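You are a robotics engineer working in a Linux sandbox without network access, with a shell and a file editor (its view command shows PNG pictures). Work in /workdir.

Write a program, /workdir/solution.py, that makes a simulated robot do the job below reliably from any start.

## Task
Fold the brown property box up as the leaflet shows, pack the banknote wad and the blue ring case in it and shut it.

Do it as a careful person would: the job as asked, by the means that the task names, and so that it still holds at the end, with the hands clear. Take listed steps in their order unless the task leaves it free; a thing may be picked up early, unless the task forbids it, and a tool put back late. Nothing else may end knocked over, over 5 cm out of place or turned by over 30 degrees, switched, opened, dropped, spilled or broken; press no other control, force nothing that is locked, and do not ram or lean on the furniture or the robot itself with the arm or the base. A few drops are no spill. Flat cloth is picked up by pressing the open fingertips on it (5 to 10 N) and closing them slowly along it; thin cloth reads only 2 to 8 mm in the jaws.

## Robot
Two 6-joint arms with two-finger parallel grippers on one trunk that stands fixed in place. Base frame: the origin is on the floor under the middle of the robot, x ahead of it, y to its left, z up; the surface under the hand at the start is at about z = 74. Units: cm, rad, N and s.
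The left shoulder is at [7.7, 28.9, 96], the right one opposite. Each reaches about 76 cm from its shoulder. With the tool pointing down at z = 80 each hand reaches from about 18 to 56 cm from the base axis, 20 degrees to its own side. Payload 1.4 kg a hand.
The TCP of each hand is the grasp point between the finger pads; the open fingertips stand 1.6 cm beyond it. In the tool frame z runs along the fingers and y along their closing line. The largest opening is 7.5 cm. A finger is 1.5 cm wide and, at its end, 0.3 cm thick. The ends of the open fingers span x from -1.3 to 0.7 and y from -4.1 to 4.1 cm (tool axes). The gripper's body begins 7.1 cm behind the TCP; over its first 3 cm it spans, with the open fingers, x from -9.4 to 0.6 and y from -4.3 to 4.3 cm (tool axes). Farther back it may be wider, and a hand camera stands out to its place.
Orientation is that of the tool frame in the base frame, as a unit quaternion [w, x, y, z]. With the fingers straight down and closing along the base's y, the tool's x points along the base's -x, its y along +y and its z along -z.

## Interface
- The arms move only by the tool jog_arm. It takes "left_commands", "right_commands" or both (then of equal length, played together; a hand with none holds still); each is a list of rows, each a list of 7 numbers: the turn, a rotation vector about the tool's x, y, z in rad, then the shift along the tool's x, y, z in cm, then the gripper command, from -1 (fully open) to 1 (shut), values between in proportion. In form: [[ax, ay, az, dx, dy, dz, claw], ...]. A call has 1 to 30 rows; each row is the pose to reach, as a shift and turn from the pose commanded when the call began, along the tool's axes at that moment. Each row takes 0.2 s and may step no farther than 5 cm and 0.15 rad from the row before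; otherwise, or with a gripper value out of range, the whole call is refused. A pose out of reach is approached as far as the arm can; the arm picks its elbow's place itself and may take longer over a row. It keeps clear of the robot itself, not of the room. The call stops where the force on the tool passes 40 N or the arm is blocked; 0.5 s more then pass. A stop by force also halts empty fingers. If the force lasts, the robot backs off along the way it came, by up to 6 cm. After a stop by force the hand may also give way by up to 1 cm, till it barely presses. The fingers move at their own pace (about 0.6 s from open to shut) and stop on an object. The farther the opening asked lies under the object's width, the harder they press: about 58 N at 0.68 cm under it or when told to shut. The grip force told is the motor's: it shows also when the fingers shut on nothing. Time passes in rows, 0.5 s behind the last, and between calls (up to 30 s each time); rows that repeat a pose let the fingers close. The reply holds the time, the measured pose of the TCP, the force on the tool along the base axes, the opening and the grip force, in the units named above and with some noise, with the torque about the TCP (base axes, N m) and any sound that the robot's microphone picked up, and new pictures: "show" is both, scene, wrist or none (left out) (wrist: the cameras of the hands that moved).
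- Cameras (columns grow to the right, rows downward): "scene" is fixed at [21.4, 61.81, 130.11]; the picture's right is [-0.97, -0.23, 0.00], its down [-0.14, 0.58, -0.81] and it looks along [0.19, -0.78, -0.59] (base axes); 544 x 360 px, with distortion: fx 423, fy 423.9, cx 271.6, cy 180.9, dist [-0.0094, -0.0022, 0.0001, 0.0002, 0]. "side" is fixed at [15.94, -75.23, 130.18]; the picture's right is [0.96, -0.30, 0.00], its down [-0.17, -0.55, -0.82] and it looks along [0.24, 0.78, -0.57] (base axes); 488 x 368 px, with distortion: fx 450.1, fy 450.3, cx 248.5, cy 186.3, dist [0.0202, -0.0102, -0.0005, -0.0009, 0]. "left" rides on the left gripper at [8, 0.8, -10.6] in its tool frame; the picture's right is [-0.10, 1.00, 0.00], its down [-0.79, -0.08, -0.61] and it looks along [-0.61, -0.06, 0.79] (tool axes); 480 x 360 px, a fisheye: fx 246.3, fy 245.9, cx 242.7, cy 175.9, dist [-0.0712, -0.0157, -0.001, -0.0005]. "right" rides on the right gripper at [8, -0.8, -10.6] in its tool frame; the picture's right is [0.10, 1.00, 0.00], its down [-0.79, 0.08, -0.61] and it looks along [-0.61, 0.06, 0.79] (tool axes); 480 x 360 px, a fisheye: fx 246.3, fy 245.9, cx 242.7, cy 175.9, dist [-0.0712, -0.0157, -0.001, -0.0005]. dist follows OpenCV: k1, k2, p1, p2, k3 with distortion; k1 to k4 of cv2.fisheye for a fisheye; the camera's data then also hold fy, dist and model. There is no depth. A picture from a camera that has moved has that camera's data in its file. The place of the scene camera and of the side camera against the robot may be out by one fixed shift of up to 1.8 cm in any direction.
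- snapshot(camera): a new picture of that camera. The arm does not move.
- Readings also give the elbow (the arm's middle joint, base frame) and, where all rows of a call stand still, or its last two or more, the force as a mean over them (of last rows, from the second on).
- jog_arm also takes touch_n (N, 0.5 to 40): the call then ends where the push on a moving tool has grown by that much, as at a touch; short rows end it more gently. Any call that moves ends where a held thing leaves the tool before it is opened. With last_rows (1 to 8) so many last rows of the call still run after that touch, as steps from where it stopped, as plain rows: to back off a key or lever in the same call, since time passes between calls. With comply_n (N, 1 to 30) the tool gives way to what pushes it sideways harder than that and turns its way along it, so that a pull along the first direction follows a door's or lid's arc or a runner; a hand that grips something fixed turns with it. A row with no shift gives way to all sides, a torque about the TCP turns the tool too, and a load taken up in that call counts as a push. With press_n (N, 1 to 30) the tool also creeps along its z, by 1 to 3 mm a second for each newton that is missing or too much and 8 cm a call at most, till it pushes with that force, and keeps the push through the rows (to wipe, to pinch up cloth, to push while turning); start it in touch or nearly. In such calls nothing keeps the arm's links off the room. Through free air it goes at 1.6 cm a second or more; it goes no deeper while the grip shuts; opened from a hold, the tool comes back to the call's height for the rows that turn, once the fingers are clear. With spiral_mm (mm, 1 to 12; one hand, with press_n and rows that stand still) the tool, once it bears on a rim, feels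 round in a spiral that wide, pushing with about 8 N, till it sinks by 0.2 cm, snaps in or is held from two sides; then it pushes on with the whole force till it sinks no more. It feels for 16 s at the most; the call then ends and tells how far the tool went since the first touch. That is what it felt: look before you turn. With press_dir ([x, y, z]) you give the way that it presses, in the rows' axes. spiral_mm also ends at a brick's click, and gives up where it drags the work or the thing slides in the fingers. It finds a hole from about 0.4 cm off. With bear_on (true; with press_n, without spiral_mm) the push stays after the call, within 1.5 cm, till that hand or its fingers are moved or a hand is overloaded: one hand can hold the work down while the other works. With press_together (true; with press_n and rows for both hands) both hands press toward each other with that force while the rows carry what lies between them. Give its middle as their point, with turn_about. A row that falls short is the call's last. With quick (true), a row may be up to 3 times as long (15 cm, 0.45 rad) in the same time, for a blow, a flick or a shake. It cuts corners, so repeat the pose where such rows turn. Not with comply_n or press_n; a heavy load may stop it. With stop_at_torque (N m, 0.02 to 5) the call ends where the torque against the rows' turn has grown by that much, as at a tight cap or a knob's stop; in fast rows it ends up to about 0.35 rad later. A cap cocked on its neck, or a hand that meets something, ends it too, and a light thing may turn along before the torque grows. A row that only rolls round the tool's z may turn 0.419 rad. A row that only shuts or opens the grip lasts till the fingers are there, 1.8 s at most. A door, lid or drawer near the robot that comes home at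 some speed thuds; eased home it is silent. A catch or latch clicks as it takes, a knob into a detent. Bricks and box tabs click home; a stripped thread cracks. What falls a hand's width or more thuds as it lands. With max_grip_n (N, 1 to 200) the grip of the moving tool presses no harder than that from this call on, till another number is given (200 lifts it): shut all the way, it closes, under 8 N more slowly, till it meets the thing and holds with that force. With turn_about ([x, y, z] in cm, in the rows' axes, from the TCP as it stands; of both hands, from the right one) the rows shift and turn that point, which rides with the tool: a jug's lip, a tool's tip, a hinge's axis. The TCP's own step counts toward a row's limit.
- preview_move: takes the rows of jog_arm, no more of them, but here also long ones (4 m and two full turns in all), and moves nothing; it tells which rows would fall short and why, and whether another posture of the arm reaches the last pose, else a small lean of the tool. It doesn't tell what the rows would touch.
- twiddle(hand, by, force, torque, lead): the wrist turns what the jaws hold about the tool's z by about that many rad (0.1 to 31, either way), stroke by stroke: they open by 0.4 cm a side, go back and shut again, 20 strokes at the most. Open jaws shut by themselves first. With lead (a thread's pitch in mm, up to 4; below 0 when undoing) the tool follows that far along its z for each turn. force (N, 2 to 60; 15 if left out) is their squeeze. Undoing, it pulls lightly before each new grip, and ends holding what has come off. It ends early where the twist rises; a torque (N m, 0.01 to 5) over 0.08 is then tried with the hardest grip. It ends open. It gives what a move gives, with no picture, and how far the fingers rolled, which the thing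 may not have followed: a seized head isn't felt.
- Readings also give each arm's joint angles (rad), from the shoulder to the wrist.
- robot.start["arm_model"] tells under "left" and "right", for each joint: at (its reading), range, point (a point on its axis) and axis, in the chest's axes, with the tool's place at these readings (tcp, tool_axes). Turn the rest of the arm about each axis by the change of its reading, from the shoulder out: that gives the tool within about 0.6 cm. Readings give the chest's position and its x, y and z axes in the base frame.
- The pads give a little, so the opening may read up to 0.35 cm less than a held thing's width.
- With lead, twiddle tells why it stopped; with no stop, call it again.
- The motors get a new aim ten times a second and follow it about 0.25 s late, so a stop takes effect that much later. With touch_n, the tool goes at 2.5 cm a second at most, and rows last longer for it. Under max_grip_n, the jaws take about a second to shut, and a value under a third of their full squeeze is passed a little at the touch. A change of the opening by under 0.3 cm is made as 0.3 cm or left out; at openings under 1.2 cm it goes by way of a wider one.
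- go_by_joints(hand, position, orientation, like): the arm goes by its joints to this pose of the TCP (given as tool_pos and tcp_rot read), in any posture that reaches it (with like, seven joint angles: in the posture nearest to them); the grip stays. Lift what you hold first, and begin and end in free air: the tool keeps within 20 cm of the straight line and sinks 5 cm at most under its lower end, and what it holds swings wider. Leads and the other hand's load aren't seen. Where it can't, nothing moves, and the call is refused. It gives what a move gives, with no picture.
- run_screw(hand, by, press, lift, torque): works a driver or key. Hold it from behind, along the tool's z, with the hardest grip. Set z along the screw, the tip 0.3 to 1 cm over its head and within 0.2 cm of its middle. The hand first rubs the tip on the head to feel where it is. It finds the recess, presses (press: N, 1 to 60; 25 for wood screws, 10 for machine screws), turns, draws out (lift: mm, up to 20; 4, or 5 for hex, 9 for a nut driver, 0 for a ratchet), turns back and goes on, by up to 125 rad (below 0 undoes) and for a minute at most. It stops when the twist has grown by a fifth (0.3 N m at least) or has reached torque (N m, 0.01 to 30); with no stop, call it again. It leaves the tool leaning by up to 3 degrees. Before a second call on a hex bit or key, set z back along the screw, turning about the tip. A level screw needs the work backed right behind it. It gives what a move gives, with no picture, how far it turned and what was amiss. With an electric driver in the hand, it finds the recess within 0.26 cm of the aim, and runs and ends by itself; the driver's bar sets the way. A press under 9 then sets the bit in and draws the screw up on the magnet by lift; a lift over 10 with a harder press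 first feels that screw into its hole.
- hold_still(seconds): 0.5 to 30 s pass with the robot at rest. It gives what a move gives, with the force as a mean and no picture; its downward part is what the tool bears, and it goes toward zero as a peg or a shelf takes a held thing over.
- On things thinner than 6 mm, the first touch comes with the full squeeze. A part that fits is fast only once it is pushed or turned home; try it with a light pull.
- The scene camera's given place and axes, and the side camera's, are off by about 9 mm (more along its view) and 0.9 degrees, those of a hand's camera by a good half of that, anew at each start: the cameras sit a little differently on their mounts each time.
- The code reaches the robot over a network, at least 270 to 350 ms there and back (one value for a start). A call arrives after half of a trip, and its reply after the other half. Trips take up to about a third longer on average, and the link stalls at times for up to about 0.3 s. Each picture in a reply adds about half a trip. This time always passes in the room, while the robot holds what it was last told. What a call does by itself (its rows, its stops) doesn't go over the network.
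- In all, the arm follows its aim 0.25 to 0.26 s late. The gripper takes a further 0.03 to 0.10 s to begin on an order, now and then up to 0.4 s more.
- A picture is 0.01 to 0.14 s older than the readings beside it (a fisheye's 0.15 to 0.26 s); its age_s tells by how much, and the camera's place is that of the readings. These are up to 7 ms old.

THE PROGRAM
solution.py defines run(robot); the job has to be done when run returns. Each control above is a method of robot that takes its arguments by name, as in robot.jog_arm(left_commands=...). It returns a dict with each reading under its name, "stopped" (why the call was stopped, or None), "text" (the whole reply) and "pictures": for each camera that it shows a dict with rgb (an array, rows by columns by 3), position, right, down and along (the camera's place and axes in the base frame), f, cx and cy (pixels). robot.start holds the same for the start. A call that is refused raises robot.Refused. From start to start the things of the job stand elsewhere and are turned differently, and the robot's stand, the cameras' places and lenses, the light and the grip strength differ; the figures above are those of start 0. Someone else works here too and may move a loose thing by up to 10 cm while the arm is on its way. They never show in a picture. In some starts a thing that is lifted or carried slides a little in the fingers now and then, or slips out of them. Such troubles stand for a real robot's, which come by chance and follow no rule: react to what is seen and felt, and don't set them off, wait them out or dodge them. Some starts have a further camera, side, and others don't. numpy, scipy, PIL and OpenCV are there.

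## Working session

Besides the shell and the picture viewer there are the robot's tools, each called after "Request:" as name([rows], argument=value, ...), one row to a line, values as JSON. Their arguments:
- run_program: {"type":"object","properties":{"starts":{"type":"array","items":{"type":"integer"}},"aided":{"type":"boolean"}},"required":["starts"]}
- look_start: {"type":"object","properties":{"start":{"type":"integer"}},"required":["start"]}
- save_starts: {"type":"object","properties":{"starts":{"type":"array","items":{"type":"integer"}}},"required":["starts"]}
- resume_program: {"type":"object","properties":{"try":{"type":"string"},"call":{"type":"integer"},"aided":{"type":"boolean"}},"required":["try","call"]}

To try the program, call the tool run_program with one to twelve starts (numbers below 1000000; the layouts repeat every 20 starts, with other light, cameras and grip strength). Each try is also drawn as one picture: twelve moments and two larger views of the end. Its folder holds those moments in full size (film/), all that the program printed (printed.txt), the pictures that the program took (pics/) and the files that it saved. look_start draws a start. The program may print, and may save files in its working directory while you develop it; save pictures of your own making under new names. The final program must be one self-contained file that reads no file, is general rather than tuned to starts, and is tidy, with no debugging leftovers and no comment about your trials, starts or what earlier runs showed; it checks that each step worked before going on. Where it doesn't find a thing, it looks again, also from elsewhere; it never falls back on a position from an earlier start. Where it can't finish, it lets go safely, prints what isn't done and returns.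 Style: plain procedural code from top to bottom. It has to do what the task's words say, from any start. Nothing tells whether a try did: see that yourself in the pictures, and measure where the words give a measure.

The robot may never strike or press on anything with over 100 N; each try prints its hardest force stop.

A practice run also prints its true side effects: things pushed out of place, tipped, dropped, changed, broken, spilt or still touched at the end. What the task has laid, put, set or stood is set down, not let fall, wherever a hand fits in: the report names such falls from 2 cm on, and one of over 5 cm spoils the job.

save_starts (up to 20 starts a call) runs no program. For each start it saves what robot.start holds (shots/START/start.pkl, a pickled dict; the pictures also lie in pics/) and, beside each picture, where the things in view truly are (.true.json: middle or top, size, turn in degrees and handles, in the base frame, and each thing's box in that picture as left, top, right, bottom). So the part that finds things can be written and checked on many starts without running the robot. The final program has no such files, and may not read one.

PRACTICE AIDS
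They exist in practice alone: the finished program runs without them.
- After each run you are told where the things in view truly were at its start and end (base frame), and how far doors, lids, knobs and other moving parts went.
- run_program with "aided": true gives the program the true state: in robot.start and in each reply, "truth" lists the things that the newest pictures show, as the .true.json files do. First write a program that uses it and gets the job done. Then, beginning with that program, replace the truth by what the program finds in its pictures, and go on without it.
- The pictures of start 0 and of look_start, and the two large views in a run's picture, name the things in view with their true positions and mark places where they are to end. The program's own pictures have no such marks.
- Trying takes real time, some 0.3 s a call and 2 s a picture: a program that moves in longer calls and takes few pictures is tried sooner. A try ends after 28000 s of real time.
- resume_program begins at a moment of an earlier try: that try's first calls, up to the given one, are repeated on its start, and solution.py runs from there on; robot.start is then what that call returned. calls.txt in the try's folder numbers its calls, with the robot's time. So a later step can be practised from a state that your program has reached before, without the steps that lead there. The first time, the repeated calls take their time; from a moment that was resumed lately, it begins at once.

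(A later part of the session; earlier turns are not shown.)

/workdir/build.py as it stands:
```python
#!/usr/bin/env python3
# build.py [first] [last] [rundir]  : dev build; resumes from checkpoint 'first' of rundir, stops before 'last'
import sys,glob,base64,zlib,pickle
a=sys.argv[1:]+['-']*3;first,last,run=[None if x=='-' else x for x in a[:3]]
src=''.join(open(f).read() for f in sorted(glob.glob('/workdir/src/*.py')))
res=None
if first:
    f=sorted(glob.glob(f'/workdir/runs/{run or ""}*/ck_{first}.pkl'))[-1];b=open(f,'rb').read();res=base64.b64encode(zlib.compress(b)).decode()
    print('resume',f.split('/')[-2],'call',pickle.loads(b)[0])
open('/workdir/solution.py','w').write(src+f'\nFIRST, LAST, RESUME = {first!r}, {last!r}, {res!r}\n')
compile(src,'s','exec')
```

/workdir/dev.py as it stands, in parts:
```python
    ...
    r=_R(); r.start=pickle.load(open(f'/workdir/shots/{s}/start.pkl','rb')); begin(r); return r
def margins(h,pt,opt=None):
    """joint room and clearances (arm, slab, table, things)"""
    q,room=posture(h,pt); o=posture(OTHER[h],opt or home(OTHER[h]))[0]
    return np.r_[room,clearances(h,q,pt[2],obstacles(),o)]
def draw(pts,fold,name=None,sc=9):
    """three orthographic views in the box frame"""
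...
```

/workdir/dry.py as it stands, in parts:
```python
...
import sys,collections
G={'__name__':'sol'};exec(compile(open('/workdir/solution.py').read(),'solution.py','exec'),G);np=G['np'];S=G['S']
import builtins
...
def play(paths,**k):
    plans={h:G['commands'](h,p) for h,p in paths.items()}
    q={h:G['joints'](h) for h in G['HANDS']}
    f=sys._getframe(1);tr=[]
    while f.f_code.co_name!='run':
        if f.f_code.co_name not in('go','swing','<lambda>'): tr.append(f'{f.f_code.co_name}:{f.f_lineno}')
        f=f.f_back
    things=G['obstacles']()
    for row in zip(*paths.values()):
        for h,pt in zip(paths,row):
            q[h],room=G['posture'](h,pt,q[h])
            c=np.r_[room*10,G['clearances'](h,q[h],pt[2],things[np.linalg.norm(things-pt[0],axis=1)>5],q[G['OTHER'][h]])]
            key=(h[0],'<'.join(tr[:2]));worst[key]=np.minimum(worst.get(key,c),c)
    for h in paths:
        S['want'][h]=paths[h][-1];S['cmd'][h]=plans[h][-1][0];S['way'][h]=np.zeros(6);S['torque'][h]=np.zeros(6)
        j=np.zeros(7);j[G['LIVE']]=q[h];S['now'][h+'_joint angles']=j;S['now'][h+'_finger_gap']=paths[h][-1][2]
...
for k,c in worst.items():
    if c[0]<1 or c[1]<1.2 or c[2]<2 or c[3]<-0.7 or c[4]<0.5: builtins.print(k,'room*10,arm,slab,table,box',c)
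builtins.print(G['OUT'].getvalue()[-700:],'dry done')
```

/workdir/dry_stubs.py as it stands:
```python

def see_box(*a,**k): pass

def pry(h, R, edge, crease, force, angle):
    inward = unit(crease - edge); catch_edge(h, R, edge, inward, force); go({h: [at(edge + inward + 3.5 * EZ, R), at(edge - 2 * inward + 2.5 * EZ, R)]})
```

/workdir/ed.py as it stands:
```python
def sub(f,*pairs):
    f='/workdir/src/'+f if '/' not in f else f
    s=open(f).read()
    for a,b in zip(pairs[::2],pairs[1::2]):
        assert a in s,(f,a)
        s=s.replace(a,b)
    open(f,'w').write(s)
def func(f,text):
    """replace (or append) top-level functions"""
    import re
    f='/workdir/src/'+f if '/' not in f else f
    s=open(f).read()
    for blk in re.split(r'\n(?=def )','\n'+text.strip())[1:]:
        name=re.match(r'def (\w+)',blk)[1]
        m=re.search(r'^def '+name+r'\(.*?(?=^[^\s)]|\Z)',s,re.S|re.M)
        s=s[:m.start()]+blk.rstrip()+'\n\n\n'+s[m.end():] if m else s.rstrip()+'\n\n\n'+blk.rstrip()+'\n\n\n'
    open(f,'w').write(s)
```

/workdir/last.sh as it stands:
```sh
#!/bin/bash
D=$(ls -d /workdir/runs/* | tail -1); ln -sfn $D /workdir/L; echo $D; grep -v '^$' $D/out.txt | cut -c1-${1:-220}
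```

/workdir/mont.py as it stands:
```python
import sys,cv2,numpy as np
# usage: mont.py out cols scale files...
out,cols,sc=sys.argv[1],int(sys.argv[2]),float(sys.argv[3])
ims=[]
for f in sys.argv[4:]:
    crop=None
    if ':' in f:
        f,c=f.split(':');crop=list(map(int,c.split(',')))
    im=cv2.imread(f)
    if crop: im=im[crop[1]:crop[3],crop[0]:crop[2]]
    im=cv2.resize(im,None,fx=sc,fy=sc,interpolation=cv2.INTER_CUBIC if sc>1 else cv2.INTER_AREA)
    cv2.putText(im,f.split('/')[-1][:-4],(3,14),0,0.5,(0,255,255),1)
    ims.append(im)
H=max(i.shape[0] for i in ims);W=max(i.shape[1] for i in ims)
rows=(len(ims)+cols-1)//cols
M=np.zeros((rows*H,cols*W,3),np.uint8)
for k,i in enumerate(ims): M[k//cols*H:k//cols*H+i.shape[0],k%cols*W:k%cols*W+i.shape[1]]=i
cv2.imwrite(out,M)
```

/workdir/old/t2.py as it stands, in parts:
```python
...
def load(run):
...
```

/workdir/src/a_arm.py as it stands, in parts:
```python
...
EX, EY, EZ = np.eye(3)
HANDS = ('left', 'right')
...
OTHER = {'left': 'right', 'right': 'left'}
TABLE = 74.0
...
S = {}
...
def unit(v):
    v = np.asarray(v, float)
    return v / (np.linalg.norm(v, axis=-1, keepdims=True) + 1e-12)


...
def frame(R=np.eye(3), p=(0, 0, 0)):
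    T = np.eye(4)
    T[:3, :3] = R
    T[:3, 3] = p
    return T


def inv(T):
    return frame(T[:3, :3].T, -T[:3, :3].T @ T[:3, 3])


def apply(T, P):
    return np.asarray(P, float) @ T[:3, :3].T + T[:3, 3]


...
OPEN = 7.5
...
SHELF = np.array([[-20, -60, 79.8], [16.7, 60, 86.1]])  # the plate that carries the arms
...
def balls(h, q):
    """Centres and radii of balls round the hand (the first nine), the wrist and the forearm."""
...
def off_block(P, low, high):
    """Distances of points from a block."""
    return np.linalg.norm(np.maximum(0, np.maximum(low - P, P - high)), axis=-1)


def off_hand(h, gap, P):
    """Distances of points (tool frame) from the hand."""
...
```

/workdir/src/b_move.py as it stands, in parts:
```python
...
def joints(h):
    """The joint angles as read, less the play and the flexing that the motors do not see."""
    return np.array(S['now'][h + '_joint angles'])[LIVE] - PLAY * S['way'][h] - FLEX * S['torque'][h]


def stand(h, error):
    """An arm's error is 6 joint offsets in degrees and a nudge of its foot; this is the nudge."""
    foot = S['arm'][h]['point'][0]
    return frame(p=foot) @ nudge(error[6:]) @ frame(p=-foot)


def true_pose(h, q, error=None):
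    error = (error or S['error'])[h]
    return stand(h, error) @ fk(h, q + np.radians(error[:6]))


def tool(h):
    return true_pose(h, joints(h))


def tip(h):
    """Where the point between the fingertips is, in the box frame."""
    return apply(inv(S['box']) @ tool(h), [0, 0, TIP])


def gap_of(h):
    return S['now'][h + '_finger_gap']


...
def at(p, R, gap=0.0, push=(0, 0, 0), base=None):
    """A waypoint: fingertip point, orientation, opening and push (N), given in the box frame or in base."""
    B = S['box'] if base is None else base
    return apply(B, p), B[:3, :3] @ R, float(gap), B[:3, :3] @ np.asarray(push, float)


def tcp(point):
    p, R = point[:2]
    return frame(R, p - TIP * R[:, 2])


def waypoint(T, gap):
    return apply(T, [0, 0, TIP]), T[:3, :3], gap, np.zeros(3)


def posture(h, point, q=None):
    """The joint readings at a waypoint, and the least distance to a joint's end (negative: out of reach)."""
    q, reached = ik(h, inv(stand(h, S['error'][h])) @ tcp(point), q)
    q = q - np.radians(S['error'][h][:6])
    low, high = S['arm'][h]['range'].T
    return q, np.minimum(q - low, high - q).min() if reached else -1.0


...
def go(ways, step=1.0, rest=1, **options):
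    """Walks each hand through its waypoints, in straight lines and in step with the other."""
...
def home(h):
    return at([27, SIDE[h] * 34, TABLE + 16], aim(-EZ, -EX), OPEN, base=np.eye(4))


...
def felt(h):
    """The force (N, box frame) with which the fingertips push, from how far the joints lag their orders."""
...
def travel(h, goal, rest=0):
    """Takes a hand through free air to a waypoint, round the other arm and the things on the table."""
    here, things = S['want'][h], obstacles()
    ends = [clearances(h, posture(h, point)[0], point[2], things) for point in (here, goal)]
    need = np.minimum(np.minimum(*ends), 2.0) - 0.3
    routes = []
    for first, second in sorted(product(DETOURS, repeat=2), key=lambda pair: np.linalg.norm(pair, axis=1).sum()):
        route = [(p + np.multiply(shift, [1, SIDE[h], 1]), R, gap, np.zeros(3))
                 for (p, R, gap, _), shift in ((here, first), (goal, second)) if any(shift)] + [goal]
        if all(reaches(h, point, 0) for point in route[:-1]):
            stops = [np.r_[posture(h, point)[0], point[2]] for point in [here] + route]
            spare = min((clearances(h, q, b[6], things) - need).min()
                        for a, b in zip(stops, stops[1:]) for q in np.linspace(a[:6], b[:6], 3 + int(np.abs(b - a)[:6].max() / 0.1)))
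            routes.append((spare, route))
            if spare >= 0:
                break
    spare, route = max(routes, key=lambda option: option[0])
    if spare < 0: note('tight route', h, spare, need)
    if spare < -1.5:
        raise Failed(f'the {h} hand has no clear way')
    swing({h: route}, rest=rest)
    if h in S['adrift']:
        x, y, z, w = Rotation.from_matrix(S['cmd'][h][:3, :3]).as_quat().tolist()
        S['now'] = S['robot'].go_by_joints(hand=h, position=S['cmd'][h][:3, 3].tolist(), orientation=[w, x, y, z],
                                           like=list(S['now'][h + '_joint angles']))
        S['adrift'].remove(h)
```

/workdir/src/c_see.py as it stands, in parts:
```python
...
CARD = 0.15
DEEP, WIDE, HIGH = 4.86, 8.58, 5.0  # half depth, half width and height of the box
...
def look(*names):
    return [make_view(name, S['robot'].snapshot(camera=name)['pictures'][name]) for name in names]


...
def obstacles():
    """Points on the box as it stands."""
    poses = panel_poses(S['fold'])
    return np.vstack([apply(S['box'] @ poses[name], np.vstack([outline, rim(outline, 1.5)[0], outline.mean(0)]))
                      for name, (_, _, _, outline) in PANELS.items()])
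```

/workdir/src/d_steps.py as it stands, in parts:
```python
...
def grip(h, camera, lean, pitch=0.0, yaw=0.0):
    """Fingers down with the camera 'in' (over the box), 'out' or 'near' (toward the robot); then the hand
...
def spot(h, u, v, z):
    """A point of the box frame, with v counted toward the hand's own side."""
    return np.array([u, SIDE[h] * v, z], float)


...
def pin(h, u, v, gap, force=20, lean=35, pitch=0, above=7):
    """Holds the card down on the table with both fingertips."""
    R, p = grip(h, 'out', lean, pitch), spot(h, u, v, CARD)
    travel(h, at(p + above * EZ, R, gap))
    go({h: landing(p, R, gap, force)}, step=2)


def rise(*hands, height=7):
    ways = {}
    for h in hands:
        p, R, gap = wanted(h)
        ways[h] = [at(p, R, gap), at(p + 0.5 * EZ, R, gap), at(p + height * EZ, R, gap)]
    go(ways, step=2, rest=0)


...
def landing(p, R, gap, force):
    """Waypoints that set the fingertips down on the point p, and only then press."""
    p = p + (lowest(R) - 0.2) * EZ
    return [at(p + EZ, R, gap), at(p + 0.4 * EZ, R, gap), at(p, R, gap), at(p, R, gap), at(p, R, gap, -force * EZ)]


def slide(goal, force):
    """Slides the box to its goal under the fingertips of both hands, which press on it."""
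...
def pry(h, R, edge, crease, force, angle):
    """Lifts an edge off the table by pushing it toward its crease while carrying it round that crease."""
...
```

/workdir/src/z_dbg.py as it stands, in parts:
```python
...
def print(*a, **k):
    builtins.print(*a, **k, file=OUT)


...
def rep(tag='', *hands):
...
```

```bash
cd /workdir && cat > /tmp/e.py <<'EOF'
import sys; sys.path.insert(0,'/workdir')
from ed import *
func('d_steps.py', '''
def drag_box(goal):
    """Slides the half-folded box to a new place by its side flaps."""
    points = {h: spot(h, -2, 11.5, CARD) for h in HANDS}
    turns = {h: grip(h, 'out', 25, yaw=20) for h in HANDS}
    for h in HANDS:
        travel(h, at(points[h] + 3 * EZ, turns[h]))
    go({h: landing(points[h], turns[h], 0, 5) for h in HANDS}, step=2)
    slide(goal, 5)
    rise(*HANDS, height=3)
    see_box()


def survey():
    for h in HANDS:
        travel(h, at(spot(h, -3, 16, 15), grip(h, 'out', 5, yaw=20), OPEN))
    see_box(*S['slip'])


def raise_front(h):
    o = OTHER[h]
    travel(h, home(h))
    pin(o, -1, -1, 5, 20, lean=50, pitch=3, above=3)
    see_box()
    pry(h, grip(h, 'out', 25, -3), spot(h, -9.86, 2.5, 0), spot(h, -DEEP, 2.5, 0), 12, 40)
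    see_box()
    R = grip(h, 'out', 25, 22)
    travel(h, at(spot(h, -11.5, 8, 2), R))
    rise(o, height=2)
    pin(o, 2, 5, 0, 16, lean=50, pitch=22, above=2)
    see_box()
    for u, z in ((-11, 0.6), (-9.6, 0.8), (-8.3, 1.8), (-6.7, 2.8), (-4.9, 3.4), (-3, 3.3), (-1.8, 2.8)):
        go({h: [at(spot(h, u, 5, z), R)]}); rep(f'p {u} {felt(h)}', h)
    for force in (2, 4, 6):
        go({h: [at(spot(h, -1.4, 5, 2.3), R, 0, force * unit([0.5, 0, -1]))]}); rep(f'press {felt(h)}', h)
    look('scene', 'side')
    go({h: [at(spot(h, u, 5, z), R) for u, z in ((-3, 3.3), (-4.9, 3.4), (-7.5, 3.4), (-8, 7))]})
    see_box('scene', 'side', h, o)
    rise(o)


def fold_ears():
    pass
''')
EOF
python3 /tmp/e.py && ./build.py front ears 030 && ./dry.py
```

```text
resume 030_start13 call 120
('l', 'slide:891<drag_box:934') room*10,arm,slab,table,box [ 5.94 11.55  9.7  -0.05  0.  ]
('r', 'slide:891<drag_box:934') room*10,arm,slab,table,box [ 6.38 11.63  7.56 -0.05  0.  ]
('r', 'pin:783<raise_front:948') room*10,arm,slab,table,box [ 8.15 32.81 14.46 -0.21 -0.79]
('l', 'travel:419<raise_front:953') room*10,arm,slab,table,box [3.02 4.5  1.21 1.37 4.3 ]
('r', 'rise:791<raise_front:954') room*10,arm,slab,table,box [ 8.15  9.31 14.46 -0.21 -0.79]
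('l', 'raise_front:958') room*10,arm,slab,table,box [3.27 7.73 0.92 0.25 3.93]
 dry done
```

Request:
resume_program(try="030_start13", call=120, aided=true)

```text
start 13: the program ran to its end; ended at 300 s after 31 calls; force stops 0; side effects: property box is still touched; property box flap is still touched; picture: runs/031_start13/film.png
truly, at the start (base frame, cm): brown property box middle [31.1, -2.1, 74.1], turned -105.0 degrees; banknote wad middle [44.8, 27.8, 74.9], turned 92.0 degrees; brown property box inside top [31.5, -2.2, 74.2], turned -105.0 degrees; blue ring case middle [43.9, -28.7, 75.2], turned 85.0 degrees; brown property box right back ear middle [35.4, -14.0, 74.1], turned to 0.0 degrees (shut 90.0, open 0.0); brown property box right lid wing middle [42.9, -15.1, 74.1], turned to 0.0 degrees (shut 90.0, open 0.0); brown property box right inner wall middle [26.9, -18.0, 74.1], turned to -0.0 degrees (shut 90.0, open 0.0); brown property box right wall top middle [27.6, -15.5, 74.1], turned to -0.0 degrees (shut 90.0, open 0.0); brown property box right outer wall middle [28.3, -12.8, 74.1], turned to -0.0 degrees (shut 90.0, open 0.0); brown property box left front ear middle [26.8, 9.8, 74.1], turned to -0.0 degrees (shut 90.0, open 0.0); brown property box left outer wall middle [33.9, 8.7, 74.1], turned to -0.0 degrees (shut 90.0, open 0.0); brown property box left wall top middle [34.6, 11.3, 74.1], turned to -0.0 degrees (shut 90.0, open 0.0); brown property box back wall middle [38.2, -3.9, 74.1], turned to -0.0 degrees (shut 90.0, open 0.0); brown property box lid middle [45.2, -5.8, 74.1], turned to -0.0 degrees (shut 90.0, open 0.0); brown property box front wall middle [24.0, -0.2, 74.1], turned to 0.0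 degrees (shut 90.0, open 0.0); brown property box left inner wall middle [35.3, 13.9, 74.1], turned to -0.0 degrees (shut 90.0, open 0.0)
truly, at the end (base frame, cm): brown property box middle [38.3, 0.6, 74.1], turned -90.0 degrees; banknote wad middle [44.8, 27.8, 74.9], turned 92.0 degrees; brown property box inside top [38.7, 0.6, 74.2], turned -90.0 degrees; blue ring case middle [43.9, -28.7, 75.2], turned 85.0 degrees; brown property box tuck flap middle [55.9, 0.5, 84.8], turned to 0.0 degrees (shut 90.0, open 0.0); brown property box front wall middle [31.0, 0.6, 74.1], turned to 0.1 degrees (shut 90.0, open 0.0); brown property box lid middle [50.6, 0.6, 80.4], turned to -3.0 degrees (shut 90.0, open 0.0); brown property box back wall middle [45.0, 0.6, 75.8], turned to 42.1 degrees (shut 90.0, open 0.0); brown property box left lid wing middle [50.3, 10.0, 81.0], turned to 19.8 degrees (shut 90.0, open 0.0); brown property box right outer wall middle [38.3, -10.5, 74.1], turned to 0.0 degrees (shut 90.0, open 0.0); brown property box left outer wall middle [38.4, 11.7, 74.1], turned to 0.0 degrees (shut 90.0, open 0.0); brown property box right front ear middle [31.1, -9.8, 74.1], turned to 1.3 degrees (shut 90.0, open 0.0); brown property box left front ear middle [31.2, 11.0, 74.1], turned to 0.2 degrees (shut 90.0, open 0.0); brown property box right back ear middle [45.0, -9.8, 75.6], turned to -3.7 degrees (shut 90.0, open 0.0); brown property box left back ear middle [45.0, 11.0, 75.6], turned to -3.7 degrees (shut 90.0, open 0.0); brown property box right lid wing middle [50.7, -9.0, 80.5], turned to 0.2 degrees (shut 90.0, open 0.0)
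truly, parts that move: brown property box right back ear turns from 90 (shut) to 0 (open) degrees: 0 at the start, -23.5 to 0.1 on the way, -3.7 at the end; brown property box right lid wing turns from 90 (shut) to 0 (open) degrees: 0 at the start, 0 to 0.2 on the way, 0.2 at the end; brown property box right inner wall turns from 90 (shut) to 0 (open) degrees: -0 at the start, -0 to 3.5 on the way, 0.3 at the end; brown property box right wall top turns from 90 (shut) to 0 (open) degrees: -0 at the start, -0.3 to 3.4 on the way, 0.4 at the end; brown property box right outer wall turns from 90 (shut) to 0 (open) degrees: -0 at the start, -0 to 3.3 on the way, 0 at the end; brown property box left front ear turns from 90 (shut) to 0 (open) degrees: -0 at the start, -0 to 0.2 on the way, 0.2 at the end; brown property box left outer wall turns from 90 (shut) to 0 (open) degrees: -0 at the start, -0 to 0.5 on the way, 0 at the end; brown property box left wall top turns from 90 (shut) to 0 (open) degrees: -0 at the start, -0 to 0.1 on the way, 0.1 at the end
```

```bash
cd /workdir && ./last.sh
```

```text
/workdir/runs/031_start13
[120] == before front
[126] see box [33.3, 1.1, 74.1] y-4 t0 LBE=-9.1 LW=19.9 RBE=-9.1 RFE=1.3
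[130] lags {'left': array([-0.52, -0.05,  0.  ]), 'right': array([-0.76,  0.21, -0.  ])} box [39.0, 0.5, 74.1] y0 t0 
[131] lags {'left': array([-0.51,  0.11, -0.  ]), 'right': array([-0.71,  0.18, -0.  ])} 
[132] lags {'left': array([-0.46,  0.07, -0.  ]), 'right': array([-0.6 ,  0.11, -0.  ])} box [38.9, 0.5, 74.1] y0 t0 
[133] lags {'left': array([ 0. , -0.1, -0. ]), 'right': array([ 0.01, -0.  , -0.  ])} box [38.4, 0.6, 74.1] y0 t0 
[135] see 
[135] after front 
[135] == before front2
[138] see back=83.7 lid=0.9
[144] pry [12.12  0.92  5.98] 133:2.7/0.8
commands:280 < play:290 < go:323 < pry:912 < raise_front:950 < <lambda>:977 Failed('the left hand cannot reach [54.  1. 84.]')
[151] cpu 1.72
```

View /workdir/runs/031_start13/film.png

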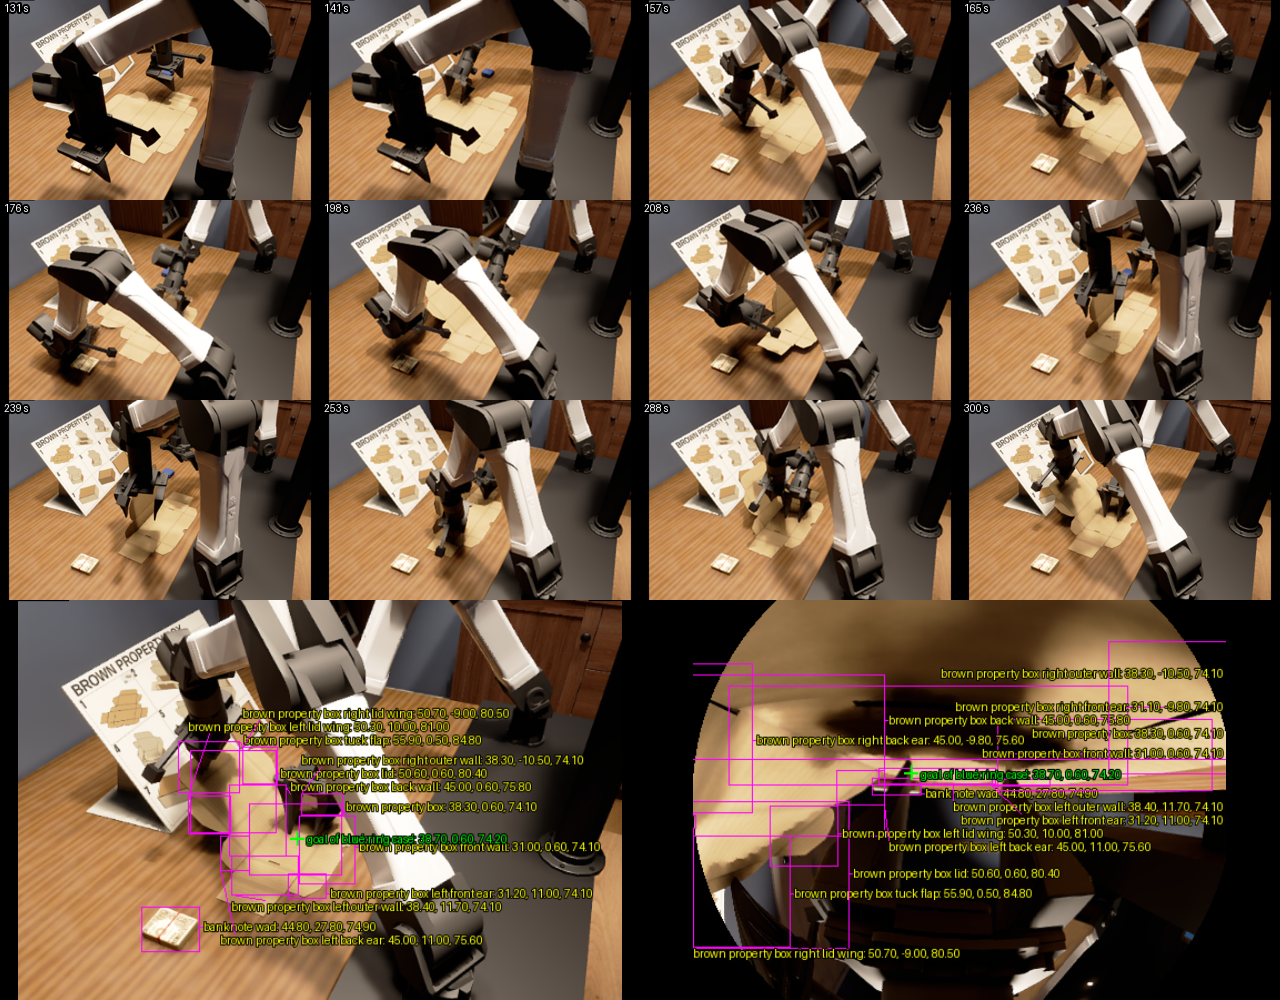

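```bash
cd /workdir && cat > tr.py <<'EOF'
# tr.py run from to : per call tips in the true box frame, and folds
import sys
from dev import *
import glob
run=sorted(glob.glob(f'/workdir/runs/{sys.argv[1]}*'))[-1]
L=pickle.load(open(run+'/log.pkl','rb'))
cks=sorted((pickle.load(open(f,'rb')) for f in glob.glob(run+'/ck_*.pkl')),key=lambda c:c[0])
c0=cks[0][0];a,b=int(sys.argv[2]),int(sys.argv[3]);hs=[h for h in HANDS if len(sys.argv)<5 or h[0] in sys.argv[4]]
S.update([c for c in cks if c[0]<=a][-1][1]);old={}
for i,e in enumerate(L):
    n=c0+i+1
    if 'S' in e: S.update(pickle.loads(e['S']))
    if a<=n<=b and e['call']!='snapshot':
        S['now']=e;T={t['name']:t for t in e.get('truth') or []}
        f={''.join(w[0] for w in k[19:].split()).upper():t['now'] for k,t in T.items() if 'moves' in t}
        bx=T.get('brown property box',{})
        print(n,*[f"{h[0]} {tip(h)} g{gap_of(h)} F{np.array(e[h+'_force'])}" for h in hs],bx.get('centre'),bx.get('yaw'),bx.get('tilt'),{k:v for k,v in f.items() if abs(v-old.get(k,0))>.5})
        old.update(f)
EOF
python3 tr.py 031 126 150
```

```text
127 l [-1.64 11.58  3.28] g0.0 F[ 0.4 -2.2  3.1] r [ -2.89 -16.13  15.01] g7.49 F[ 0.5 -1.  -2.9] [33.3, 1.1, 74.1] -94.0 0 {'LBE': -9.1, 'LLW': 19.9, 'BW': 86.7, 'L': 1.2}
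128 l [-1.63 11.57  3.26] g0.0 F[ 0.8 -1.7  2.5] r [ -1.97 -11.56   3.1 ] g0.0 F[-0.2 -0.5  3.7] [33.3, 1.1, 74.1] -94.0 0 {'RFE': 1.3, 'RBE': -9.1}
129 l [-2.05 11.76  0.13] g0.0 F[-1.3 -0.3  6.1] r [ -1.96 -11.63   0.18] g0.0 F[ 0.8 -0.9  8.1] [33.3, 1.1, 74.1] -94.0 0 {'RWT': 0.4}
130 l [ 2.92 11.47  0.18] g0.0 F[-4.2  1.1  4.1] r [  5.   -12.19   0.26] g0.0 F[-5.6 -0.8  5. ] [39.0, 0.5, 74.1] -90.0 0 {}
131 l [ 2.84 11.16  0.25] g0.0 F[ 4.1 -0.8  1.1] r [  4.85 -12.02   0.3 ] g0.0 F[4.3 0.2 0.9] [39.0, 0.5, 74.1] -90.0 0 {}
132 l [ 2.79 11.19  0.28] g0.0 F[ 3.7  0.7 -0.6] r [  4.73 -11.96   0.35] g0.0 F[ 2.9  0.6 -0.3] [38.9, 0.5, 74.1] -90.0 0 {}
133 l [ 2.32 11.33  0.29] g0.0 F[ 3.  -0.8 -0.3] r [  4.11 -11.89   0.34] g0.0 F[ 4.3  0.7 -0.9] [38.4, 0.6, 74.1] -90.0 0 {}
134 l [ 2.23 11.56  0.11] g0.0 F[-3.7  0.3  5.8] r [  4.1  -12.1    0.24] g0.0 F[-3.6  0.2  6.8] [38.4, 0.6, 74.1] -90.0 0 {}
135 l [ 2.47 11.2   3.36] g0.0 F[ 4.6 -1.2 -3. ] r [  4.48 -11.98   3.42] g0.0 F[ 2.1  1.4 -3.3] [38.4, 0.6, 74.1] -90.0 0 {}
136 l [-8.23 33.12 16.24] g7.49 F[ 4.1 -0.9  0. ] r [  4.48 -11.98   3.42] g0.0 F[-1.1  1.1 -2.8] [38.4, 0.6, 74.1] -90.0 0 {'BW': 83.7}
137 l [-8.23 33.12 16.24] g7.49 F[ 1.7 -0.5 -1.8] r [4.3  0.72 3.18] g4.97 F[2.1 0.4 0.7] [38.4, 0.6, 74.1] -90.0 0 {}
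138 l [-8.23 33.12 16.24] g7.49 F[ 0.6  0.7 -0.4] r [ 3.37  0.41 -0.22] g4.97 F[ 0.9  1.1 23.4] [38.4, 0.6, 74.1] -90.0 0 {}
139 l [-3.75  3.34  3.54] g0.0 F[ 4.4 13.8 12.1] r [ 2.95 -0.25 -0.32] g4.99 F[-2.8 -9.5 26.5] [38.4, 0.6, 74.1] -90.0 0 {}
140 l [-2.51  2.14  2.92] g0.0 F[-0.5 18.4 26.4] r [ 3.81 -1.06 -0.28] g4.97 F[  0.4 -15.   25.8] [38.4, 0.6, 74.1] -90.0 0 {}
141 l [-1.77  3.75  3.67] g0.0 F[-7.5 10.4 11.4] r [ 4.47 -0.95 -0.26] g4.91 F[ 2.5 -9.5 24.1] [38.4, 0.6, 74.1] -90.0 0 {}
142 l [-0.66  4.31  3.76] g0.0 F[1.2 0.8 3.1] r [ 4.25 -0.63 -0.23] g4.94 F[ 2.4 -6.8 24.3] [38.4, 0.6, 74.1] -90.0 0 {}
143 l [8.11 3.61 6.36] g0.0 F[-3.2  0.7 -1.2] r [ 3.22  0.34 -0.25] g4.97 F[-1.9 -0.5 24.3] [38.4, 0.6, 74.1] -90.0 0 {}
144 l [17.82  3.31 11.47] g0.0 F[-3.4  1.7 -1.4] r [ 3.23  0.38 -0.22] g4.97 F[-1.5 -0.5 24.2] [38.4, 0.6, 74.1] -90.0 0 {'L': -1.7, 'BW': 54.7, 'RBE': -6.0, 'LBE': -6.0}
145 l [8.67 2.58 8.23] g0.0 F[13.   5.6  3.9] r [ 2.66  0.61 -0.17] g4.81 F[-4.4 -4.  25.2] [38.4, 0.6, 74.1] -90.0 0 {'BW': 63.9}
146 l [7.44 2.13 8.79] g0.0 F[21.9  9.2  6.2] r [ 2.47  0.36 -0.31] g4.68 F[-9.1 -7.1 26.1] [38.3, 0.6, 74.1] -90.0 0 {}
147 l [7.89 1.97 8.7 ] g0.0 F[13.8  8.1 10.5] r [ 2.46  0.19 -0.35] g4.73 F[-6.6 -6.9 27. ] [38.3, 0.6, 74.1] -90.0 0 {}
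148 l [8.33 1.21 7.7 ] g0.0 F[ 8.6 12.4 21.7] r [ 2.51 -0.47 -0.4 ] g4.89 F[-6.9 -9.9 28.9] [38.3, 0.6, 74.1] -90.0 0 {}
149 l [10.28  2.16  7.43] g0.0 F[-7.   4.8 -0.9] r [ 3.07  0.45 -0.17] g4.97 F[-3.  -0.4 23.8] [38.3, 0.6, 74.1] -90.0 0 {}
150 l [12.94  2.16  7.77] g0.0 F[1.1 0.3 0.7] r [ 3.03  0.43 -0.25] g4.97 F[-1.6 -1.2 24.3] [38.3, 0.6, 74.1] -90.0 0 {}
```

```bash
cd /workdir && ls L/film; sed -n '134,142p' L/calls.txt | cut -c1-200; python3 mont.py v/a.png 2 1.3 $(ls L/film/* | tail -4 | head -2)
```

```text
00_131s.png
01_141s.png
02_157s.png
03_165s.png
04_176s.png
05_198s.png
06_208s.png
07_236s.png
08_239s.png
09_253s.png
10_288s.png
11_300s.png
134 255.9 s jog_arm
135 257.8 s jog_arm
136 262.1 s jog_arm
137 264.9 s jog_arm
138 267.8 s jog_arm
139 272.2 s jog_arm
140 274.4 s jog_arm
141 276.5 s jog_arm
142 277.8 s jog_arm
```

View /workdir/v/a.png

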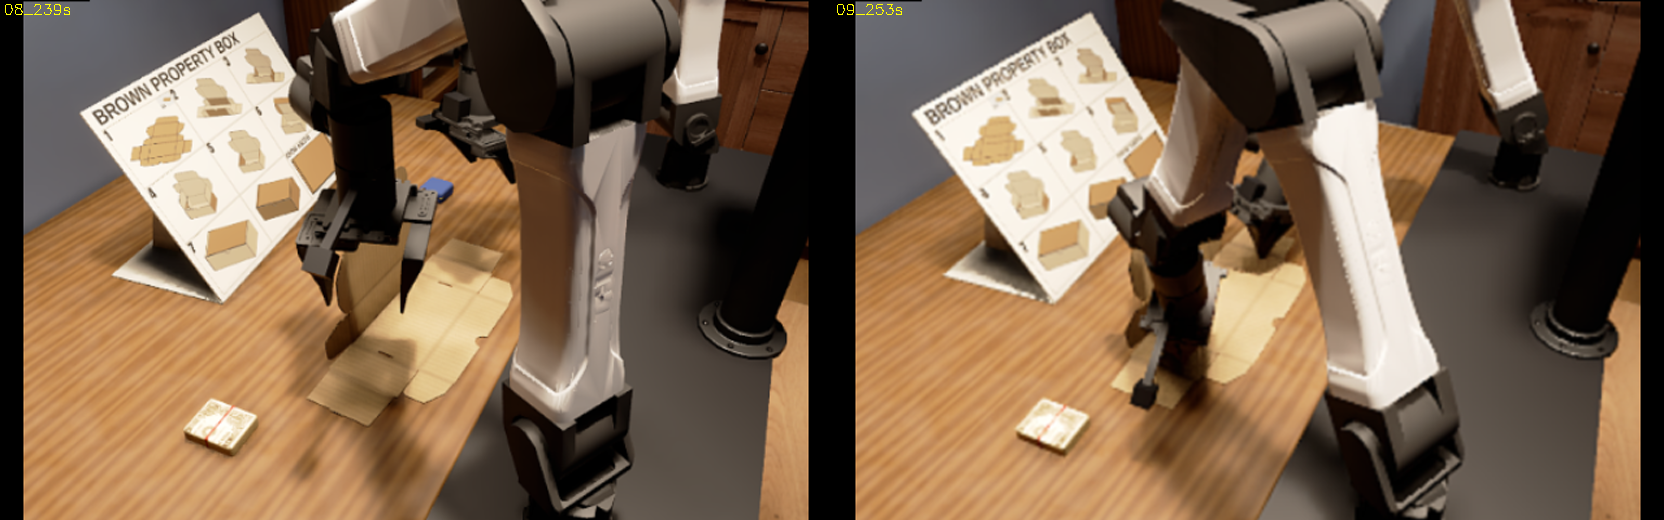

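```bash
cd /workdir && cat > t.py <<'EOF'
from dev import *
S.update(pickle.load(open('L/ck_front2.pkl','rb'))[1])
r=at(spot('right',-1,-1,0.15),grip('right','out',50,3),5)
l=at(spot('left',-10.96,2.5,2.5),grip('left','out',25,-3))
print(margins('left',l,r))
L=pickle.load(open('L/log.pkl','rb'))
a=draw({'left':l,'right':r},S['fold'])
S['now']=L[139-121]
b=draw({h:waypoint(tool(h),gap_of(h)) for h in HANDS},S['fold'])
c=cv2.imread('L/film/10_288s.png');print(c.shape);c=cv2.resize(c[0:260,150:500],None,fx=2,fy=2)
o=np.zeros((c.shape[0],a.shape[1],3),np.uint8);o[:,:c.shape[1]]=c
cv2.imwrite('v/a.png',np.vstack([a,b,o]))
print(S['error'])
EOF
python3 t.py
```

```text
[0.8  3.07 6.07 2.23 2.36]
(400, 640, 3)
{'left': array([ 0.01,  0.08,  0.19,  4.38, -0.61, -1.12,  0.29, -0.42, -0.  ,  1.6 , -0.49, -0.57]), 'right': array([ 0.3 ,  1.08, -0.14, -1.05,  1.81, -1.75, -0.2 , -1.37,  0.11, -0.86, -0.12, -0.2 ])}
```

View /workdir/v/a.png

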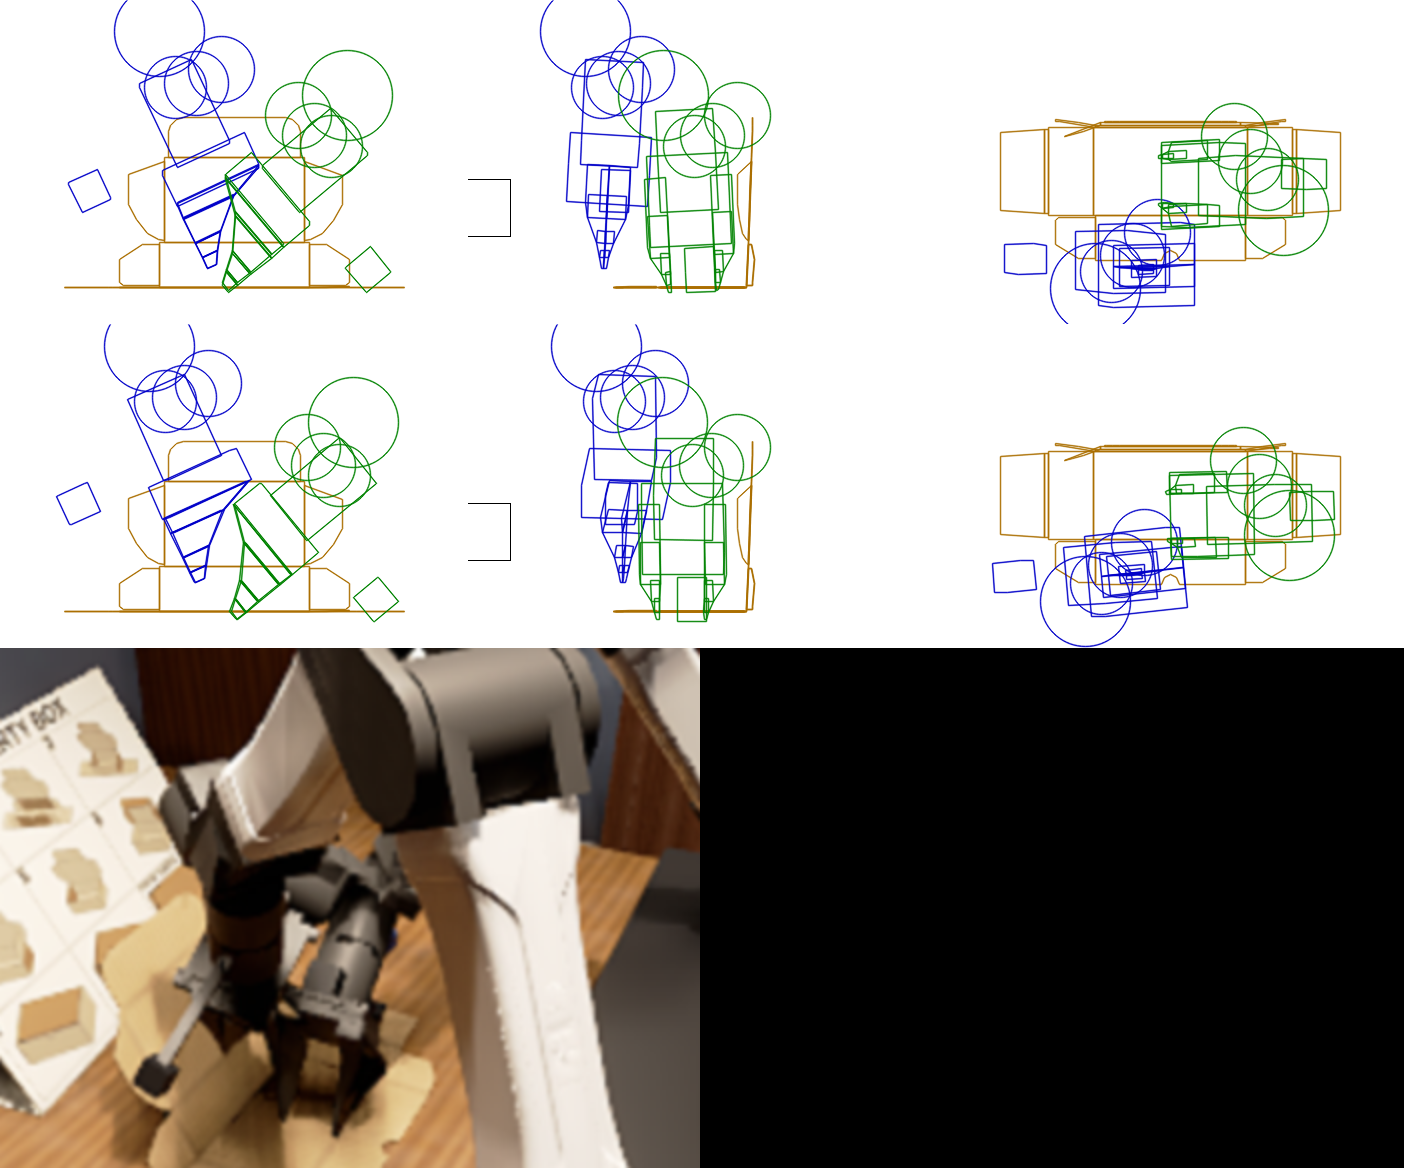

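```bash
cd /workdir && cat > /tmp/e.py <<'EOF'
import sys; sys.path.insert(0,'/workdir')
from ed import *
func('a_arm.py', '''
def hand_points(h, gap):
    """Points along the edges of the hand's pieces, in the tool frame."""
    return np.vstack([np.linspace(piece[i], piece[i + step], 2 + int(np.linalg.norm(piece[i + step] - piece[i]) / 2))
                      for piece in hand_pieces(h, gap) for step in (1, 2, 4) for i in range(8) if not i & step])
''')
func('b_move.py', '''
def clearances(h, q, gap, things, other):
    """How far the hand and arm keep from the other arm, the robot's plate, the table and each cloud of points."""
    centres, radii = balls(h, q)
    T, pieces = true_pose(h, q), np.array(hand_pieces(h, gap))
    wrist = apply(stand(h, S['error'][h]), centres[9:])
    return np.array([(cdist(centres, other[0]) - radii[:, None] - other[1]).min(),
                     (off_block(centres, *SHELF) - radii).min(),
                     min(apply(T, pieces)[..., 2].min(), (wrist[:, 2] - radii[9:]).min()) - TABLE]
                    + [min(off_hand(h, gap, apply(inv(T), cloud)).min(), (cdist(cloud, wrist) - radii[9:]).min())
                       for cloud in things])
''')
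sub('b_move.py', """    here, things = S['want'][h], obstacles()
""", """    o = OTHER[h]
    here, things, other = S['want'][h], [apply(tool(o), hand_points(o, gap_of(o))), obstacles()], balls(o, joints(o))
""", "point[2], things) for", "point[2], things, other) for", "b[6], things) - need", "b[6], things, other) - need")
sub('/workdir/dev.py', """o=posture(OTHER[h],opt or home(OTHER[h]))[0]
    return np.r_[room,clearances(h,q,pt[2],obstacles(),o)]""", """opt=opt or home(OTHER[h]);o=posture(OTHER[h],opt)[0];ob=obstacles()
    return np.r_[room,clearances(h,q,pt[2],[apply(tcp(opt),hand_points(OTHER[h],opt[2])),ob[(np.linalg.norm(ob-pt[0],axis=1)>near)&(ob[:,2]>TABLE+.5)|(np.arange(len(ob))==np.linalg.norm(ob-pt[0],axis=1).argmax())]],balls(OTHER[h],o))]""", "def margins(h,pt,opt=None):", "def margins(h,pt,opt=None,near=0):", "(arm, slab, table, things)", "(arm, slab, table, hand, box)")
sub('/workdir/dry.py', "things[np.linalg.norm(things-pt[0],axis=1)>5],q[G['OTHER'][h]])]", "[G['apply'](G['true_pose'](o,q[o]),G['hand_points'](o,S['want'][o][2])),things[np.linalg.norm(things-pt[0],axis=1)>5]],G['balls'](o,q[o]))]",
 "q[h],room=G['posture'](h,pt,q[h])", "q[h],room=G['posture'](h,pt,q[h]);o=G['OTHER'][h]", "c[4]<0.5: builtins.print(k,'room*10,arm,slab,table,box',c)", "c[4]<1 or c[5]<0.5: builtins.print(k,'room*10,arm,slab,table,hand,box',c)")
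EOF
python3 /tmp/e.py; cat > t.py <<'EOF'
from dev import *
S.update(pickle.load(open('L/ck_front2.pkl','rb'))[1])
for (u,v,gap,lean,pitch,yaw) in [(-1,-1,5,50,3,0),(0,0,4,45,3,0),(0,1,4,45,3,0),(-1,1,4,45,3,0),(0,0,0,45,3,0),(0,0,4,45,0,10)]:
  r=at(spot('right',u,v,0.15),grip('right','out',lean,pitch,yaw),gap)
  print((u,v,gap,lean,pitch,yaw),margins('right',r))
  for (pv,pl) in [(2.5,25),(2.5,35),(2.5,42),(3.5,35)]:
    print('   ',pv,pl,*[margins('left',at(spot('left',pu,pv,pz),grip('left','out',pl,-3)),r) for pu,pz in ((-10.2,0.1),(-9,3.5))])
EOF
python3 t.py
```

```text
(-1, -1, 5, 50, 3, 0) [ 0.82 33.14 14.23 -0.48 24.54 -0.84]
    2.5 25 [ 0.8   1.45  6.84 -0.17  0.    6.58] [0.87 2.59 8.13 3.23 0.   6.62]
    2.5 35 [ 0.66  1.67  6.85 -0.26  0.    6.5 ] [0.73 3.17 8.1  3.14 0.2  6.5 ]
    2.5 42 [ 0.57  2.67  6.83 -0.32  0.    6.51] [0.64 3.99 8.07 3.08 1.46 6.43]
    3.5 35 [ 0.63  2.17  6.88 -0.26  0.    6.32] [0.7  3.53 8.13 3.14 1.36 6.32]
(0, 0, 4, 45, 3, 0) [ 0.88 32.96 16.04 -0.39 24.94 -1.68]
    2.5 25 [ 0.8   2.42  6.84 -0.17  0.    6.58] [0.87 3.01 8.13 3.23 0.   6.62]
    2.5 35 [ 0.66  2.51  6.85 -0.26  0.    6.5 ] [0.73 3.49 8.1  3.14 1.03 6.5 ]
    2.5 42 [ 0.57  3.3   6.83 -0.32  0.    6.51] [0.64 4.23 8.07 3.08 2.01 6.43]
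    3.5 35 [ 0.63  2.88  6.88 -0.26  0.    6.32] [0.7  3.79 8.13 3.14 1.75 6.32]
(0, 1, 4, 45, 3, 0) [ 0.87 33.89 16.07 -0.39 25.55 -1.43]
    2.5 25 [ 0.8   2.25  6.84 -0.17  0.    6.58] [0.87 2.88 8.13 3.23 0.1  6.62]
    2.5 35 [ 0.66  2.89  6.85 -0.26  0.    6.5 ] [0.73 3.81 8.1  3.14 1.75 6.5 ]
    2.5 42 [ 0.57  3.93  6.83 -0.32  0.75  6.51] [0.64 4.78 8.07 3.08 2.88 6.43]
    3.5 35 [ 0.63  3.44  6.88 -0.26  0.46  6.32] [0.7  4.27 8.13 3.14 2.35 6.32]
(-1, 1, 4, 45, 3, 0) [ 0.88 33.91 15.18 -0.39 25.46 -0.7 ]
    2.5 25 [ 0.8   1.25  6.84 -0.17  0.    6.58] [0.87 2.38 8.13 3.23 0.   6.62]
    2.5 35 [ 0.66  2.06  6.85 -0.26  0.    6.5 ] [0.73 3.4  8.1  3.14 1.35 6.5 ]
    2.5 42 [ 0.57  3.27  6.83 -0.32  0.74  6.51] [0.64 4.42 8.07 3.08 2.49 6.43]
    3.5 35 [ 0.63  2.72  6.88 -0.26  0.43  6.32] [0.7  3.9  8.13 3.14 2.35 6.32]
(0, 0, 0, 45, 3, 0) [ 0.88 32.96 16.04 -0.29 25.18 -1.68]
    2.5 25 [ 0.8   2.42  6.84 -0.17  0.    6.58] [0.87 3.01 8.13 3.23 0.   6.62]
    2.5 35 [ 0.66  2.51  6.85 -0.26  0.    6.5 ] [0.73 3.49 8.1  3.14 1.03 6.5 ]
    2.5 42 [ 0.57  3.3   6.83 -0.32  0.    6.51] [0.64 4.23 8.07 3.08 2.01 6.43]
    3.5 35 [ 0.63  2.88  6.88 -0.26  0.    6.32] [0.7  3.79 8.13 3.14 1.75 6.32]
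(0, 0, 4, 45, 0, 10) [ 0.96 32.39 14.86 -0.27 25.2  -0.55]
    2.5 25 [ 0.8   3.2   6.84 -0.17  0.5   6.58] [0.87 3.47 8.13 3.23 0.   6.62]
    2.5 35 [ 0.66  2.98  6.85 -0.26  0.54  6.5 ] [0.73 3.65 8.1  3.14 0.17 6.5 ]
    2.5 42 [ 0.57  3.52  6.83 -0.32  0.8   6.51] [0.64 4.21 8.07 3.08 1.47 6.43]
    3.5 35 [ 0.63  3.2   6.88 -0.26  0.69  6.32] [0.7  3.84 8.13 3.14 1.06 6.32]
```

```bash
cd /workdir && cat > t.py <<'EOF'
from dev import *
S.update(pickle.load(open('L/ck_front2.pkl','rb'))[1])
res=[]
ls=[at(spot('left',pu,2.3,pz),grip('left','out',38,-3)) for pu,pz in ((-10.2,0.1),(-9,3.5))]
for cam,lean,pitch,yaw,u in product(('out','near'),(25,35,45,55),(0,10,20,30,40),(-20,0,20),(-1,1)):
  r=at(spot('right',u,1,0.15),grip('right',cam,lean,pitch,yaw),0)
  m=np.min([margins('right',r,l,5) for l in ls],0)
  res.append((min(m[0]*10,m[1],m[2]-2,(m[3]+.5)*30,m[4],m[5]),(cam,lean,pitch,yaw,u),m))
for r in sorted(res,key=lambda r:-r[0])[:16]: print(*r)
EOF
python3 t.py
```

```text
2.2713192304260525 ('near', 35, 40, 0, -1) [ 0.6   4.68  4.27 -0.34  2.53  3.98]
2.236700654987581 ('near', 45, 30, 20, 1) [ 0.62  3.29  5.79 -0.27  2.41  2.24]
2.1949206544721545 ('near', 55, 20, 20, -1) [ 0.4   6.57  4.19 -0.21  4.76  2.66]
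2.1311785107990597 ('near', 45, 20, 20, -1) [ 0.62  5.48  4.97 -0.21  3.31  2.13]
2.1251002440831153 ('near', 45, 30, 20, -1) [ 0.56  4.53  4.13 -0.27  2.55  4.18]
2.053859178999697 ('near', 35, 40, 0, 1) [ 0.67  5.23  6.22 -0.34  2.82  2.05]
1.9777773381308206 ('near', 45, 40, 0, 1) [ 0.49  6.13  5.52 -0.33  4.29  1.98]
1.9354212225976968 ('near', 35, 30, 0, -1) [ 0.7   5.37  5.12 -0.27  2.84  1.94]
1.9272709132934385 ('near', 45, 30, 0, -1) [ 0.63  6.7   5.12 -0.27  4.3   1.93]
1.836605055686796 ('near', 45, 40, 0, -1) [ 0.43  5.99  3.84 -0.34  3.69  4.07]
1.803605337363974 ('near', 55, 30, 0, -1) [ 0.4   8.18  5.26 -0.27  5.55  1.8 ]
1.656772433582553 ('near', 35, 20, 20, -1) [ 0.74  4.37  5.42 -0.19  1.66  1.99]
1.461163054951385 ('near', 25, 40, -20, -1) [ 0.71  5.33  5.88 -0.33  2.36  1.46]
1.451948756035697 ('out', 45, 40, -20, -1) [ 0.61  3.62  6.49 -0.37  1.45  2.05]
1.263743646547134 ('near', 45, 40, 20, 1) [ 0.54  2.13  3.26 -0.33  1.6   4.31]
1.235963183810398 ('near', 55, 30, 20, 1) [ 0.31  3.98  3.24 -0.27  3.3   2.94]
```

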